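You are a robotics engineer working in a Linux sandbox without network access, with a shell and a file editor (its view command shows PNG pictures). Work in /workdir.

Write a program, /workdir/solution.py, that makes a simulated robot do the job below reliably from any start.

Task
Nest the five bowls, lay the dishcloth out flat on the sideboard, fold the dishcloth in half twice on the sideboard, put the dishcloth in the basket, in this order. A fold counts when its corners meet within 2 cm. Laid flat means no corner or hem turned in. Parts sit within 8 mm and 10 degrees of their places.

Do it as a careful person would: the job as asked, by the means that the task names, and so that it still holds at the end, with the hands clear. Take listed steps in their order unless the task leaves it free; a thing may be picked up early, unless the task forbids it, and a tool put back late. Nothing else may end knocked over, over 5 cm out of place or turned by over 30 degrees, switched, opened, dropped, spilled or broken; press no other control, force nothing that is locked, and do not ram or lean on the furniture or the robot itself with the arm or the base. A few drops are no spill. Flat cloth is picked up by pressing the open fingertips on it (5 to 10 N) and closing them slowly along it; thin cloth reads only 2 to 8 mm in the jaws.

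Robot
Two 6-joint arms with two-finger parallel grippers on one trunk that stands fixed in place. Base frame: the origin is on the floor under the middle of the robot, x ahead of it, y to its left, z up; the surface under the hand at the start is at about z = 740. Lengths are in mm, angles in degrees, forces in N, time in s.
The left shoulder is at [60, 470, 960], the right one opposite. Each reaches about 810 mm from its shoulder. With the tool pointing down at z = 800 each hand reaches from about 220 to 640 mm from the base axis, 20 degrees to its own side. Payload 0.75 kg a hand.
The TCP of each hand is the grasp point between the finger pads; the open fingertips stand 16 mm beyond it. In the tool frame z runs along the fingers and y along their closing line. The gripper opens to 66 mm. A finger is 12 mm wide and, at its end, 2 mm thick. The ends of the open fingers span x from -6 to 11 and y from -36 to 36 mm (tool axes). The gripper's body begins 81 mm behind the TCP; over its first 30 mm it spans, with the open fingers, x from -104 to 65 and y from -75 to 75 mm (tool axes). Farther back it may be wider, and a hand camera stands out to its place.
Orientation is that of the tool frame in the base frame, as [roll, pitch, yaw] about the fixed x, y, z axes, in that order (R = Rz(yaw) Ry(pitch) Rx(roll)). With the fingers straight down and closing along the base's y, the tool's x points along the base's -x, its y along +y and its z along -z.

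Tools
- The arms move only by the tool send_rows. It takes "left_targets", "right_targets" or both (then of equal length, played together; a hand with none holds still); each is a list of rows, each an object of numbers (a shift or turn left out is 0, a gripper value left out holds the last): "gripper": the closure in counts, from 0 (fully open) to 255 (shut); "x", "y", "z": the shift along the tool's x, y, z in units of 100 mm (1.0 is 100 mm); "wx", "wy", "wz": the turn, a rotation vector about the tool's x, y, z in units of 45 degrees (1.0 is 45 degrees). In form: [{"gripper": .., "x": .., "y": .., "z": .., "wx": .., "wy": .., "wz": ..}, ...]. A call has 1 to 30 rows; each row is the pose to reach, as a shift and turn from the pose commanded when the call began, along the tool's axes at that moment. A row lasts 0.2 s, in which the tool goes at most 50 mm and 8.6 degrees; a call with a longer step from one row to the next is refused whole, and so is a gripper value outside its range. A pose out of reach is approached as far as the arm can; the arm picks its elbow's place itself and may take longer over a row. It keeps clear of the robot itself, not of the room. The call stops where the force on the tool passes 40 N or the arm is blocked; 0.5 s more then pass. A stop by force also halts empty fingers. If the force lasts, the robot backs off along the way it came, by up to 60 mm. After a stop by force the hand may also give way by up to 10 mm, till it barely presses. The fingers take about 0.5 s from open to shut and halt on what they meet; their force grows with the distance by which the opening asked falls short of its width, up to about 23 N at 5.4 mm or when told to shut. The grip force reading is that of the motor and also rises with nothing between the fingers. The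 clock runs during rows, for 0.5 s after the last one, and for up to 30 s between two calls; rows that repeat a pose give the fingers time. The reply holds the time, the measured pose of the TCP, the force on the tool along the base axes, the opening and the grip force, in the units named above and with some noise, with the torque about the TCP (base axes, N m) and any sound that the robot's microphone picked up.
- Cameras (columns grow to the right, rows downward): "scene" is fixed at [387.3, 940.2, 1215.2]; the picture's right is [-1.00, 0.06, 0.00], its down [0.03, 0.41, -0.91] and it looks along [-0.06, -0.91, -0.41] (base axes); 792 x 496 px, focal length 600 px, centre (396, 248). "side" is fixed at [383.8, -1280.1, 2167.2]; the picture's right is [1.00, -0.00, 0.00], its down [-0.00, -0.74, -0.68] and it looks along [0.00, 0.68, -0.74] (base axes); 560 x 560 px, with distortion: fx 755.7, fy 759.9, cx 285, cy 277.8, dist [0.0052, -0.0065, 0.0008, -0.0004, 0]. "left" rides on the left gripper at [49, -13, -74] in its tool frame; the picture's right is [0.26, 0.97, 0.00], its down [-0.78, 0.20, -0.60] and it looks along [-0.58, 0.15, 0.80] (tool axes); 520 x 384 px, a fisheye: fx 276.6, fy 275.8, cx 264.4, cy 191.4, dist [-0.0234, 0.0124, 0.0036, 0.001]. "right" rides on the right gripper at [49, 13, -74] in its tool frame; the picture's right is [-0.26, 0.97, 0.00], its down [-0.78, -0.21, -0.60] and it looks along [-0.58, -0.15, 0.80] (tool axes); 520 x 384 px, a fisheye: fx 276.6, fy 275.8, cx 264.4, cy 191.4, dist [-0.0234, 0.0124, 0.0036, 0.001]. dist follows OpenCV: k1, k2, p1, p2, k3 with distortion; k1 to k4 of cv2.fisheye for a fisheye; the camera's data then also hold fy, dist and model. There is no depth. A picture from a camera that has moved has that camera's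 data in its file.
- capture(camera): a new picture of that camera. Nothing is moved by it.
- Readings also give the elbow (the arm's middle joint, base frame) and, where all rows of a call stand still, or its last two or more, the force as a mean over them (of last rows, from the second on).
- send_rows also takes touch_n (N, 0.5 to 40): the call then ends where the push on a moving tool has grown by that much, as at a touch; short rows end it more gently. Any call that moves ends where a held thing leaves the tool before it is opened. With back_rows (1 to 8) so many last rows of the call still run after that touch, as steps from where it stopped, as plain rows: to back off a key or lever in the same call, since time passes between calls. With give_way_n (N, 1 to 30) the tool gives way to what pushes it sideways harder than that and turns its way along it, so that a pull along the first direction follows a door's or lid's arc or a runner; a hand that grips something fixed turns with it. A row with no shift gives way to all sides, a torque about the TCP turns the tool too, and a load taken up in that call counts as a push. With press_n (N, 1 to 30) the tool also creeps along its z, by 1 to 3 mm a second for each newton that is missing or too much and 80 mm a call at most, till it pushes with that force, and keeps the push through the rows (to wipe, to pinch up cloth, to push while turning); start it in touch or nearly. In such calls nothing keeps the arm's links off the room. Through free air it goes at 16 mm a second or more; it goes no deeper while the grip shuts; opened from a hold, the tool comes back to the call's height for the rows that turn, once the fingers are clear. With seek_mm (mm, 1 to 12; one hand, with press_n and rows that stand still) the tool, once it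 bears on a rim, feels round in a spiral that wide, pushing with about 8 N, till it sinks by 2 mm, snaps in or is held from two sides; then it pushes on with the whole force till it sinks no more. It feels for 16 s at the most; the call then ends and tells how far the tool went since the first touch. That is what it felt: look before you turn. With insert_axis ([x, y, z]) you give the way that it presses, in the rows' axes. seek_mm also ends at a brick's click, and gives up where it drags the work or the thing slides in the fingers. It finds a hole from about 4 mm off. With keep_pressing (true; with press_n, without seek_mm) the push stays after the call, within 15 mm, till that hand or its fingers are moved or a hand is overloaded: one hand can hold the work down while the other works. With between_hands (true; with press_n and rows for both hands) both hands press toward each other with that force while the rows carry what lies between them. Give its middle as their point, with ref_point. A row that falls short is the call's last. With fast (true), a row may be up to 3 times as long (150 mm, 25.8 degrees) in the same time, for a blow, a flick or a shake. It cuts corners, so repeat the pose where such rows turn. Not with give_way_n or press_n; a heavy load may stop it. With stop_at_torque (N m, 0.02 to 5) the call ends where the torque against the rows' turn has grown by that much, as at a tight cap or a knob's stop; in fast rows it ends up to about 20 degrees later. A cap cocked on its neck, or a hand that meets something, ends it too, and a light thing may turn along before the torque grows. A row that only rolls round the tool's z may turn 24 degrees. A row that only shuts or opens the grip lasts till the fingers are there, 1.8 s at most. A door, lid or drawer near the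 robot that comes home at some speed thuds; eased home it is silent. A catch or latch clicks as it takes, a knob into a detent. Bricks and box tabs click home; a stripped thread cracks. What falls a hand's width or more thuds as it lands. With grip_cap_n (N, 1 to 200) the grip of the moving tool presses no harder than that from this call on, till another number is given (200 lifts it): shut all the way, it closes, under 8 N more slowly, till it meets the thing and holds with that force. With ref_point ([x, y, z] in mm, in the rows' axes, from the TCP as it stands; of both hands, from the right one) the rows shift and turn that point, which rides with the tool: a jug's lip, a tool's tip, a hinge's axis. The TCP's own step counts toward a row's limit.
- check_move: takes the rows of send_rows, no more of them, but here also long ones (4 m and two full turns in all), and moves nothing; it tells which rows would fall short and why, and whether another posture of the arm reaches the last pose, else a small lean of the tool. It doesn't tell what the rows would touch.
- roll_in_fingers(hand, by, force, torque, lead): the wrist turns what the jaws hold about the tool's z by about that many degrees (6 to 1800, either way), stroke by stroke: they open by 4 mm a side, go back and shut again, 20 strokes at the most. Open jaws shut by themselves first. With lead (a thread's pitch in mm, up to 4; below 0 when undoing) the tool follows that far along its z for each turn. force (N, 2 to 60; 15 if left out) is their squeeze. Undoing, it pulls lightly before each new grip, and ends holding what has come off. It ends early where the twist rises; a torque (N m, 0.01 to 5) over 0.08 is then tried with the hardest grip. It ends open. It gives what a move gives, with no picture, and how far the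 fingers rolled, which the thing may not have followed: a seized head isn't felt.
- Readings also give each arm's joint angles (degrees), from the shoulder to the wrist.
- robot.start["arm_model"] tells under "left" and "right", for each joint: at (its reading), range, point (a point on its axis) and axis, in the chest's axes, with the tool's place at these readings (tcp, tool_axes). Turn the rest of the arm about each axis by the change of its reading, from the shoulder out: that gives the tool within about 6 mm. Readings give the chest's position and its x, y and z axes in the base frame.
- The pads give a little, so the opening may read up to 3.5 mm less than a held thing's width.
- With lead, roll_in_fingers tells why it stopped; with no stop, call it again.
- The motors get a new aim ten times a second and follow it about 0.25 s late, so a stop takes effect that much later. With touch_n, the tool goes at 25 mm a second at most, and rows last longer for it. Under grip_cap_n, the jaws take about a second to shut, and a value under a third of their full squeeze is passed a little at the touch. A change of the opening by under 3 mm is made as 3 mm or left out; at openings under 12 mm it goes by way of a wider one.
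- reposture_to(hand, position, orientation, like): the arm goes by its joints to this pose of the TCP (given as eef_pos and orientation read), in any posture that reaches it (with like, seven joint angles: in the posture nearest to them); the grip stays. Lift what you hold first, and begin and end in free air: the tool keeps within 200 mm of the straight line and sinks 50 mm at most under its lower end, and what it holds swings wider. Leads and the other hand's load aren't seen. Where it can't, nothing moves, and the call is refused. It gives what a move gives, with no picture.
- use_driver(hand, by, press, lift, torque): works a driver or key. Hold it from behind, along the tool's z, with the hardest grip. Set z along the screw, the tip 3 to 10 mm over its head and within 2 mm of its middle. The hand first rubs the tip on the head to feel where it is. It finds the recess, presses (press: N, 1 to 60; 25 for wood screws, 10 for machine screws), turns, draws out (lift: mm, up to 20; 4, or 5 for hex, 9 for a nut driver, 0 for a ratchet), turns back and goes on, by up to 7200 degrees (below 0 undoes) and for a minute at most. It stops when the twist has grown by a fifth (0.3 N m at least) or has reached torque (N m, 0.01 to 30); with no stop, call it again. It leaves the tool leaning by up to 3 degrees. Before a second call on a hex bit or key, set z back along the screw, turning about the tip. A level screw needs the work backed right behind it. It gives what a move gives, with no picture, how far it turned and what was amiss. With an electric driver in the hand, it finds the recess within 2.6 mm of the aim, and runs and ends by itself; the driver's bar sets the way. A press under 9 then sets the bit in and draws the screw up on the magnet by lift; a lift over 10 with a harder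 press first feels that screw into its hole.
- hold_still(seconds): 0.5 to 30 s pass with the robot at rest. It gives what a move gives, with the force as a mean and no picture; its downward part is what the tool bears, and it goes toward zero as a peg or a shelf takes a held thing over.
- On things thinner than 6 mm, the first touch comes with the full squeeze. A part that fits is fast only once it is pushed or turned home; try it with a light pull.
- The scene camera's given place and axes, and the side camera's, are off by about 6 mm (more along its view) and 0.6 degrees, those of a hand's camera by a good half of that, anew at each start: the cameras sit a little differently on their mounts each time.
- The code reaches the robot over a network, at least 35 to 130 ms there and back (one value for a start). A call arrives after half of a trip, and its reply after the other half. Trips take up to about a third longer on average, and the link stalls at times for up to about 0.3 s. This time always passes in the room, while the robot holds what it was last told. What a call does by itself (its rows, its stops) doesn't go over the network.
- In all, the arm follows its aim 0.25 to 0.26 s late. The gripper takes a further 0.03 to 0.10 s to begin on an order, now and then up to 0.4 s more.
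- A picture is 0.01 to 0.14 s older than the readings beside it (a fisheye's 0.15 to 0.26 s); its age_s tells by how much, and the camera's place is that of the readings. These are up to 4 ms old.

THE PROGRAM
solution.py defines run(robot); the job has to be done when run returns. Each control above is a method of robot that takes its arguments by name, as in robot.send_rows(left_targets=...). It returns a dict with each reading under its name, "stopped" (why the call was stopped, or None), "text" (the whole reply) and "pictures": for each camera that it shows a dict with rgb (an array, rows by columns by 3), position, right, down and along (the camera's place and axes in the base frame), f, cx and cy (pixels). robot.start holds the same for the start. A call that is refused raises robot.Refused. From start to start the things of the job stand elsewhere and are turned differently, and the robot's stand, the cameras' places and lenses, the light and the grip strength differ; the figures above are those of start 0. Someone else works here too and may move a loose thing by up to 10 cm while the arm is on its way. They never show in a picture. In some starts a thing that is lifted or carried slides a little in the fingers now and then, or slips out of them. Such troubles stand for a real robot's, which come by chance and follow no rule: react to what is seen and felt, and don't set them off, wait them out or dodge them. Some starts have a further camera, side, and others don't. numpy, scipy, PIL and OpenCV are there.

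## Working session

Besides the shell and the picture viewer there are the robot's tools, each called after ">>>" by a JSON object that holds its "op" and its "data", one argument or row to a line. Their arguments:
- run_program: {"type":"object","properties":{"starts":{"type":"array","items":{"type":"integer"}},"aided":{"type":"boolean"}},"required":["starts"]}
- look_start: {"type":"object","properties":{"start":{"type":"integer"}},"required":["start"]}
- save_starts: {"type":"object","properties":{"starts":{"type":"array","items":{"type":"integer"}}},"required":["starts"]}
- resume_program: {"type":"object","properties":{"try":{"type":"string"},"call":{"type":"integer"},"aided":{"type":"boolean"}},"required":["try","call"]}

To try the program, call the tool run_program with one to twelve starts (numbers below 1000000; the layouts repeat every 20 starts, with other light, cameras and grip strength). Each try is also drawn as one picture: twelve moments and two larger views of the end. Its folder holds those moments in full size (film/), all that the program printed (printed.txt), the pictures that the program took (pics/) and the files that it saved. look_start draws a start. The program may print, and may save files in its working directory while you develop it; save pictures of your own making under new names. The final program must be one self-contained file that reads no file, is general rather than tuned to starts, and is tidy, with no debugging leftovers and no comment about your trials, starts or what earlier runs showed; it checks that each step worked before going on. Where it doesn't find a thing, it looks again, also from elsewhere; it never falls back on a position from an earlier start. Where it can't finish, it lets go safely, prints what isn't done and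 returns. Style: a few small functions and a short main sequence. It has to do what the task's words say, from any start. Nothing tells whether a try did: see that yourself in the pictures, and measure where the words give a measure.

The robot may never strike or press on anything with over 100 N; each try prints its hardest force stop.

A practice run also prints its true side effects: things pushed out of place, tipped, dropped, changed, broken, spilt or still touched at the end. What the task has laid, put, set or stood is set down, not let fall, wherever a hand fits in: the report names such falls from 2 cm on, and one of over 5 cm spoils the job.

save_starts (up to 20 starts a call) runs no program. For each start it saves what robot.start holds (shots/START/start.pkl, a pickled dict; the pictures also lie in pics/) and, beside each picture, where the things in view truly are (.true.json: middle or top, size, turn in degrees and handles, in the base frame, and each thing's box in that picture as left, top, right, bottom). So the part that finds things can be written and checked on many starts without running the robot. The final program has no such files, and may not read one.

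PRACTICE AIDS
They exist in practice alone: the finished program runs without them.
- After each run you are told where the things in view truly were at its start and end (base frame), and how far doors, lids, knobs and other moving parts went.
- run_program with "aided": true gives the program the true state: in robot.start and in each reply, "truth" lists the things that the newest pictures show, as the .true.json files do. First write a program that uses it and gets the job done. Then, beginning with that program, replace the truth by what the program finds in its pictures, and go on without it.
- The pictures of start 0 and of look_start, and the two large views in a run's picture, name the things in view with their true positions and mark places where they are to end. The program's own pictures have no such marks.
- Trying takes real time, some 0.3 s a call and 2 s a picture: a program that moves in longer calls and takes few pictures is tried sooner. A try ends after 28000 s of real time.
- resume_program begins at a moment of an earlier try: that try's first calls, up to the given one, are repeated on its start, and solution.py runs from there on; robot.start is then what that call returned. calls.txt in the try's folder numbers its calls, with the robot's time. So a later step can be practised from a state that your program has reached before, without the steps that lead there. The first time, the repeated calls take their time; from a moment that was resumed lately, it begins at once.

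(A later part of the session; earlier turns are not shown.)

```bash
cd /workdir && ls && wc -l src/*.py dev/n2.py dev/hook.py
```

```text
__pycache__
dev
old
pics
runs
shots
solution.py
src
start0
v
  307 src/1_core.py
   63 src/2_ways.py
  279 src/3_view.py
  196 src/4_bowls.py
  118 src/5_cloth_view.py
  290 src/6_cloth.py
   27 src/7_main.py
   52 dev/n2.py
   63 dev/hook.py
 1395 total
```

```bash
cd /workdir && cat src/1_core.py src/2_ways.py
```

```text
"""Nest five bowls, spread a dishcloth, fold it in half twice and lay it in the basket.

Lengths are in mm and angles in degrees, in the robot's base frame. The arms' readings are
off by several degrees, so they are first calibrated against what the hand cameras see.
"""
import cv2
import numpy as np
from scipy.spatial.transform import Rotation

TOP = 740.0                                   # height of the sideboard's top
UP = np.array([0.0, 0.0, 1.0])
OPEN = 66.0                                   # widest opening of the fingers
TIP = np.array([3.5, 0.0, 16.0])              # middle of the fingertips, tool frame
HAND = np.array([(x, side * y, z) for side in (-1, 1) for x, y, z in [   # the hand's outermost points
    (-106, 24, -92), (-106, 24, -140), (-37, 75, -65), (37, 75, -65), (-37, 75, -105), (37, 75, -105),
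    (67, 28, -70), (-32, 55, -45), (32, 55, -45), (-40, 40, -210), (40, 40, -210)]], float)


class Unfinished(Exception):
    """A step of the job could not be done."""


class Mishap(Unfinished):
    """A try at a step went wrong; it may be made again."""


# ---------------------------------------------------------------- geometry

def unit(v):
    return v / np.maximum(np.linalg.norm(v, axis=-1, keepdims=True), 1e-9)


def turn(vector):
    return Rotation.from_rotvec(vector, degrees=True).as_matrix()


def turn_vector(matrix):
    return Rotation.from_matrix(matrix).as_rotvec(degrees=True)


def level(heading):
    return np.array([np.cos(np.radians(heading)), np.sin(np.radians(heading)), 0.0])


def bearing(vector):
    return np.degrees(np.arctan2(vector[1], vector[0]))


def apart(a, b):
    """Distance between two points, seen from above."""
    return np.linalg.norm(a[:2] - b[:2])


def at(xy, height=0.0):
    """The point so high over the sideboard."""
    return np.array([xy[0], xy[1], TOP + height])


def pointing(yaw=0.0, lean=0.0, heading=0.0):
    """Tool axes: fingers down, turned by yaw, their tips then swung by lean toward heading."""
    return turn(lean * level(heading - 90)) @ turn(yaw * UP) @ np.diag([-1.0, 1.0, -1.0])


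def fit(misses, expected, spread, scales, start=None):
    """Parameters that make the misses (pixels) small, outliers aside, and stay near the expected.

    One Gauss-Newton step is made for each scale, the size of miss that still counts in full."""
    x = np.array(expected if start is None else start, float)
    stiffness = (3.0 / np.asarray(spread, float)) ** 2
    for scale in scales:
        here = misses(x)
        slopes = np.array([misses(x + step) - here for step in np.eye(len(x)) * 0.02]) / 0.02
        weighted = slopes / (1 + (here / scale) ** 2)
        x -= np.linalg.solve(weighted @ slopes.T + np.diag(stiffness),
                             weighted @ here + stiffness * (x - expected))
    return x


# ---------------------------------------------------------------- arms

class Arm:
    """One arm. Poses are (fingertip point, tool axes), corrected by the calibration."""
    JOINTS = [0, 1, 3, 4, 5, 6]
    FRICTION = np.array([0.12, 0.95, 0.35, 0.12, 0.17, 0.12])     # each joint's dead band
    GIVE = np.array([0.33, 0.36, 0.2, 0.5, 0.15, 0.8])            # its yield, degrees per N m

    def __init__(self, name, start):
        model = start["arm_model"][name]
        chest, axes = np.array(start["chest position"]), np.array(start["chest axes"])
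        self.name, self.side = name, 1 if name == "left" else -1
        self.zero, self.range = (np.array(model[key])[self.JOINTS] for key in ("at", "range"))
        self.points = chest + np.array(model["point"])[self.JOINTS] @ axes
        self.axes = unit(np.array(model["axis"])[self.JOINTS] @ axes)
        self.tool = (chest + model["tcp"] @ axes,
                     Rotation.from_matrix((model["tool_axes"] @ axes).T).as_matrix())
        self.offset = np.zeros(6)             # true joint angles less their readings
        self.read(start)
        self.rebase()
        tcp, axes, _ = self.chain(self.joints)
        picture = start["pictures"][name]
        lens = np.array([picture[key] for key in ("right", "down", "along")]).T
        self.mount = ((picture["position"] - tcp) @ axes,
                      Rotation.from_matrix(axes.T @ lens).as_matrix())

    def chain(self, joints):
        """TCP, tool axes and Jacobian at these joint angles."""
        spin, shift, points, axes = np.eye(3), np.zeros(3), [], []
        turns = turn(self.axes * (joints - self.zero)[:, None])
        for step, point, axis in zip(turns, self.points, self.axes):
            points.append(spin @ point + shift)
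            axes.append(spin @ axis)
            shift, spin = shift + spin @ (point - step @ point), spin @ step
        tcp, axes = spin @ self.tool[0] + shift, np.array(axes)
        jacobian = np.vstack([np.radians(np.cross(axes, tcp - points)).T, 3 * axes.T])
        return tcp, spin @ self.tool[1], jacobian

    def solve(self, tcp, axes, joints):
        """Joint angles near the given ones for a pose of the TCP, or None."""
        for _ in range(30):
            here, now, jacobian = self.chain(joints)
            miss = np.r_[tcp - here, 3 * turn_vector(axes @ now.T)]
            if np.linalg.norm(miss) < 0.03:
                return joints
            step = np.linalg.solve(jacobian.T @ jacobian + 0.01 * np.eye(6), jacobian.T @ miss)
            joints = joints + step / max(1.0, abs(step).max() / 25)
        return None

    def joints_for(self, pose, near):
        """Readings at which the fingertips truly have this pose, or None."""
        joints = self.solve(pose[0] - pose[1] @ TIP, pose[1], near + self.offset)
        return None if joints is None else joints - self.offset

    def pose_at(self, joints):
        tcp, axes, _ = self.chain(joints + self.offset)
        return tcp + axes @ TIP, axes

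    def posture(self, pose):
        """Readings for a pose with the elbow up and the wrist not wound round, or None."""
        swing = -self.side * bearing(pose[0] - self.points[0])
        yaw = bearing(np.cross(pose[1][:, 1], UP))
        joints = self.joints_for(pose, np.array([swing, 30, 80, 0, 65, swing + self.side * yaw]))
        return None if joints is None else (joints + 180) % 360 - 180

    def ease(self, pose):
        """Degrees to spare in a pose before a joint limit, a stretched elbow or a straight wrist."""
        joints = self.posture(pose)
        if joints is None:
            return -90.0
        limits = np.r_[joints - self.range[:, 0], self.range[:, 1] - joints].min()
        return min(limits - 3, joints[2] - 28, joints[4] - 12)

    def read(self, reply):
        axes = Rotation.from_euler("xyz", reply[self.name + "_orientation"], degrees=True)
        joints = np.array(reply[self.name + "_joint angles"])[self.JOINTS]
        exact = self.solve(np.array(reply[self.name + "_eef_pos"]), axes.as_matrix(), joints)
        self.joints = joints if exact is None else exact
        self.width = reply[self.name + "_width"]
        self.force = np.array(reply[self.name + "_force"])
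        shoulder = self.chain(self.joints)[2][:, 1]
        torque = np.degrees(shoulder[:3]) @ self.force + 1000 * shoulder[3:] / 3 @ reply[self.name + "_moment"]
        self.load = torque / np.degrees(shoulder[2])      # upward force, as the shoulder feels it

    def rebase(self):
        """Take the present readings as the command, as the robot does after a stop."""
        self.aim = self.command = self.joints
        self.lead = np.zeros(6)               # slack taken up in the way each joint last moved
        self.sag = np.zeros(6)                # what the command needs beyond the aim

    @property
    def pose(self):
        return self.pose_at(self.joints)

    @property
    def holding(self):
        return 0.8 < self.width < 8

    @property
    def goal(self):
        return self.pose_at(self.aim)

    def commands_along(self, poses, press):
        """Joint commands that lead through the poses, bearing down with a force, slack taken up."""
        aim, lead, commands = self.aim, self.lead, []
        for pose in poses:
            joints = self.joints_for(pose, aim)
            if joints is None:
                raise Unfinished(f"the {self.name} hand cannot reach {pose[0].round()}")
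            aim, lead = joints, np.clip(lead + 5 * (joints - aim), -self.FRICTION, self.FRICTION)
            torque = -press * np.degrees(self.chain(aim)[2][2]) / 1000 if press else 0.0
            commands.append(aim + lead + self.sag + self.GIVE * torque)
        return commands, aim, lead

    def row(self, base, command):
        """The row that takes the arm from one joint command to another."""
        (tcp0, axes0, _), (tcp, axes, _) = self.chain(base), self.chain(command)
        return np.r_[(tcp - tcp0) @ axes0 / 100, turn_vector(axes0.T @ axes) / 45]


def between(start, end, share):
    return (start[0] + share * (end[0] - start[0]),
            turn(share * turn_vector(end[1] @ start[1].T)) @ start[1])


def shifted(pose, shift):
    return pose[0] + shift, pose[1]


class Body:
    """Both arms, the link to the robot and what is known of the sideboard."""

    def __init__(self, robot):
        self.robot = robot
        self.left, self.right = Arm("left", robot.start), Arm("right", robot.start)
        self.arms = (self.left, self.right)
        self.front = self.wall = None         # x of the top's front and back edges
        self.bowls = bowl_set()

    def send(self, commands, grip=None, **options):
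        """Play joint commands {arm: [...]}, with openings per row; False if the robot stopped."""
        trail = {arm: [arm.command] for arm in commands}
        widths = []
        for index in range(len(next(iter(commands.values())))):
            steps = [arm.row(trail[arm][-1], commands[arm][index]) for arm in commands]
            parts = int(max(max(np.linalg.norm(s[:3]) / 0.46, np.linalg.norm(s[3:]) / 0.18)
                            for s in steps)) + 1
            for arm in commands:
                trail[arm] += list(np.linspace(trail[arm][-1], commands[arm][index], parts + 1)[1:])
            widths += [None if grip is None else grip[index]] * parts
        for first in range(0, len(widths), 30):
            targets = {}
            for arm in commands:
                rows = []
                for command, width in zip(trail[arm][first + 1:first + 31], widths[first:]):
                    row = arm.row(trail[arm][first], command).tolist()
                    rows.append(dict(zip(("x", "y", "z", "wx", "wy", "wz"), row)))
                    if width is not None:
                        rows[-1]["gripper"] = float(255 * (1 - width / OPEN))
                targets[arm.name + "_targets"] = rows
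                arm.command = command
            reply = self.robot.send_rows(**targets, **options)
            for arm in self.arms:
                arm.read(reply)
            if reply["stopped"] or "out of reach" in reply["text"]:
                for arm in commands:
                    arm.rebase()
                return False
        return True

    def move(self, routes, speed=180.0, width=None, rest=1, press=0.0, **options):
        """Take arms through their poses {arm: [...]} in step; False if the robot stopped."""
        trails = {arm: [arm.goal] for arm in routes}
        for index in range(len(next(iter(routes.values())))):
            legs = [(trails[arm][-1], routes[arm][index]) for arm in routes]
            rows = int(max(max(np.linalg.norm(b[0] - a[0]) / (0.2 * speed),
                               np.linalg.norm(turn_vector(b[1] @ a[1].T)) / 7) for a, b in legs)) + 1
            for arm, (start, end) in zip(routes, legs):
                trails[arm] += [between(start, end, k / rows) for k in range(1, rows + 1)]
        plans = {arm: arm.commands_along(trail[1:] + trail[-1:] * rest, press)
                 for arm, trail in trails.items()}
        commands = {arm: plan[0] for arm, plan in plans.items()}
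        for arm, plan in plans.items():
            arm.aim, arm.lead = plan[1:]
        count = len(next(iter(commands.values())))
        return self.send(commands, None if width is None else [width] * count, **options)

    def go(self, routes, tolerance=None, **how):
        """Move through free air and, with a tolerance, correct until the readings are within it."""
        if not self.move(routes, **how):
            raise Mishap("an arm was stopped on its way")
        for _ in range(5 if tolerance else 0):
            off = [arm for arm in routes if np.linalg.norm(arm.pose[0] - arm.goal[0]) > tolerance]
            if not off:
                break
            for arm in off:
                miss = arm.aim - arm.joints
                arm.lead = np.where(abs(miss) > 0.1, np.sign(miss) * arm.FRICTION, arm.lead)
                arm.sag = np.clip(arm.sag + miss * (abs(miss) > 0.1), -2, 2)
            self.send({arm: [arm.aim + arm.lead + arm.sag] * 2 for arm in off})

    def fingers(self, arms, width, rows=1):
        """Bring the fingers to an opening, over so many rows."""
        widths = np.linspace(max(arm.width for arm in arms), width, rows + 1)[1:]
        return self.send({arm: [arm.command] * rows for arm in arms}, list(widths))

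    def room(self, pose):
        """How far the hand stays from the wall and from the robot's stand."""
        depth = pose[0][0] + (HAND - TIP) @ pose[1][0]
        return min(self.wall - depth.max(), depth.min() - self.front + 50)

    def park_pose(self, arm):
        return at((340, 400 * arm.side), 210), pointing()

    def begin(self, arm):
        """Go to the rest pose by an absolute move, so that the command is known from here on."""
        tip, axes = self.park_pose(arm)
        angles = Rotation.from_matrix(axes).as_euler("xyz", degrees=True)
        reply = self.robot.reposture_to(hand=arm.name, position=(tip - axes @ TIP).tolist(),
                                        orientation=angles.tolist())
        arm.read(reply)
        arm.rebase()
        arm.aim = arm.command = arm.joints_for((tip, axes), arm.joints)

    def look(self, arm):
        picture = self.robot.capture(camera=arm.name)["pictures"][arm.name]
        return View(picture, arm)



# ---------------------------------------------------------------- ways of the hands

def travel(body, arm, pose, clearance=75.0, **how):
    """Go to a pose by a way on which the fingertips keep a height over the sideboard."""
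    start, end = [(at(p, max(p[2] - TOP, clearance)), axes) for p, axes in (arm.goal, pose)]
    route = [start] if start[0][2] > arm.goal[0][2] + 1 else []
    joints = arm.posture(pose)
    if joints is not None and abs(joints - arm.aim)[5] > 80:
        for share in (1 / 3, 2 / 3):
            route.append((between(start, end, share)[0], arm.pose_at(arm.aim + share * (joints - arm.aim))[1]))
    route += [end] if end[0][2] > pose[0][2] + 1 else []
    body.go({arm: route + [pose]}, **how)


def make_way(body, arm, point):
    """Take the other hand off to its own side, if it is near a point that this one is going to."""
    other = body.right if arm is body.left else body.left
    if (other.goal[0][1] - point[1]) * other.side < 230:
        aside = np.clip(point[1] + 300 * other.side, -420, 420)
        travel(body, other, (at((340, aside), 150), pointing()), rest=0)


def overlook(body, arm, point, distance=230):
    """A view of a point from as nearly straight above as the arm allows."""
    make_way(body, arm, point)
    sight = np.array([-0.33, 0.08 * arm.side, 0.94])
    away = bearing(point - arm.points[0])
    for lean, heading in ((-16, 0), (-8, 0), (0, 0), (10, away), (20, away), (30, away), (40, away)):
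        axes = pointing(0, lean, heading)
        pose = point - axes @ (distance * sight + arm.mount[0] - TIP), axes
        if arm.ease(pose) > 8 and body.room(pose) > 15:
            break
    travel(body, arm, pose, rest=2, width=OPEN)
    return body.look(arm)


def carry(body, stations, speed=70, tolerance=None):
    """Take what the hands hold through the stations, each a pose for every hand."""
    for station in stations:
        routes = {arm: [pose] for arm, pose in station.items()}
        for _ in range(3):
            arrived = body.move(routes, speed, rest=int(station is stations[-1]))
            if not all(arm.holding for arm in station):
                raise Mishap("the fingers lost their hold")
            if arrived:
                break
        else:
            raise Mishap("an arm was stopped on its way")
    if tolerance:
        body.go(routes, tolerance=tolerance)


def let_go(body, arms):
    """Set down whatever these hands hold, open them and raise them clear."""
    holding = [arm for arm in arms if arm.holding]
    if holding:
        body.move({arm: [(at(arm.pose[0], 18), arm.pose[1])] for arm in holding}, speed=60, touch_n=10)
        body.fingers(holding, 12)
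    body.move({arm: [(at(arm.pose[0], max(85, arm.pose[0][2] - TOP)), arm.pose[1])] for arm in arms}, speed=70)
    body.fingers(arms, OPEN)
```

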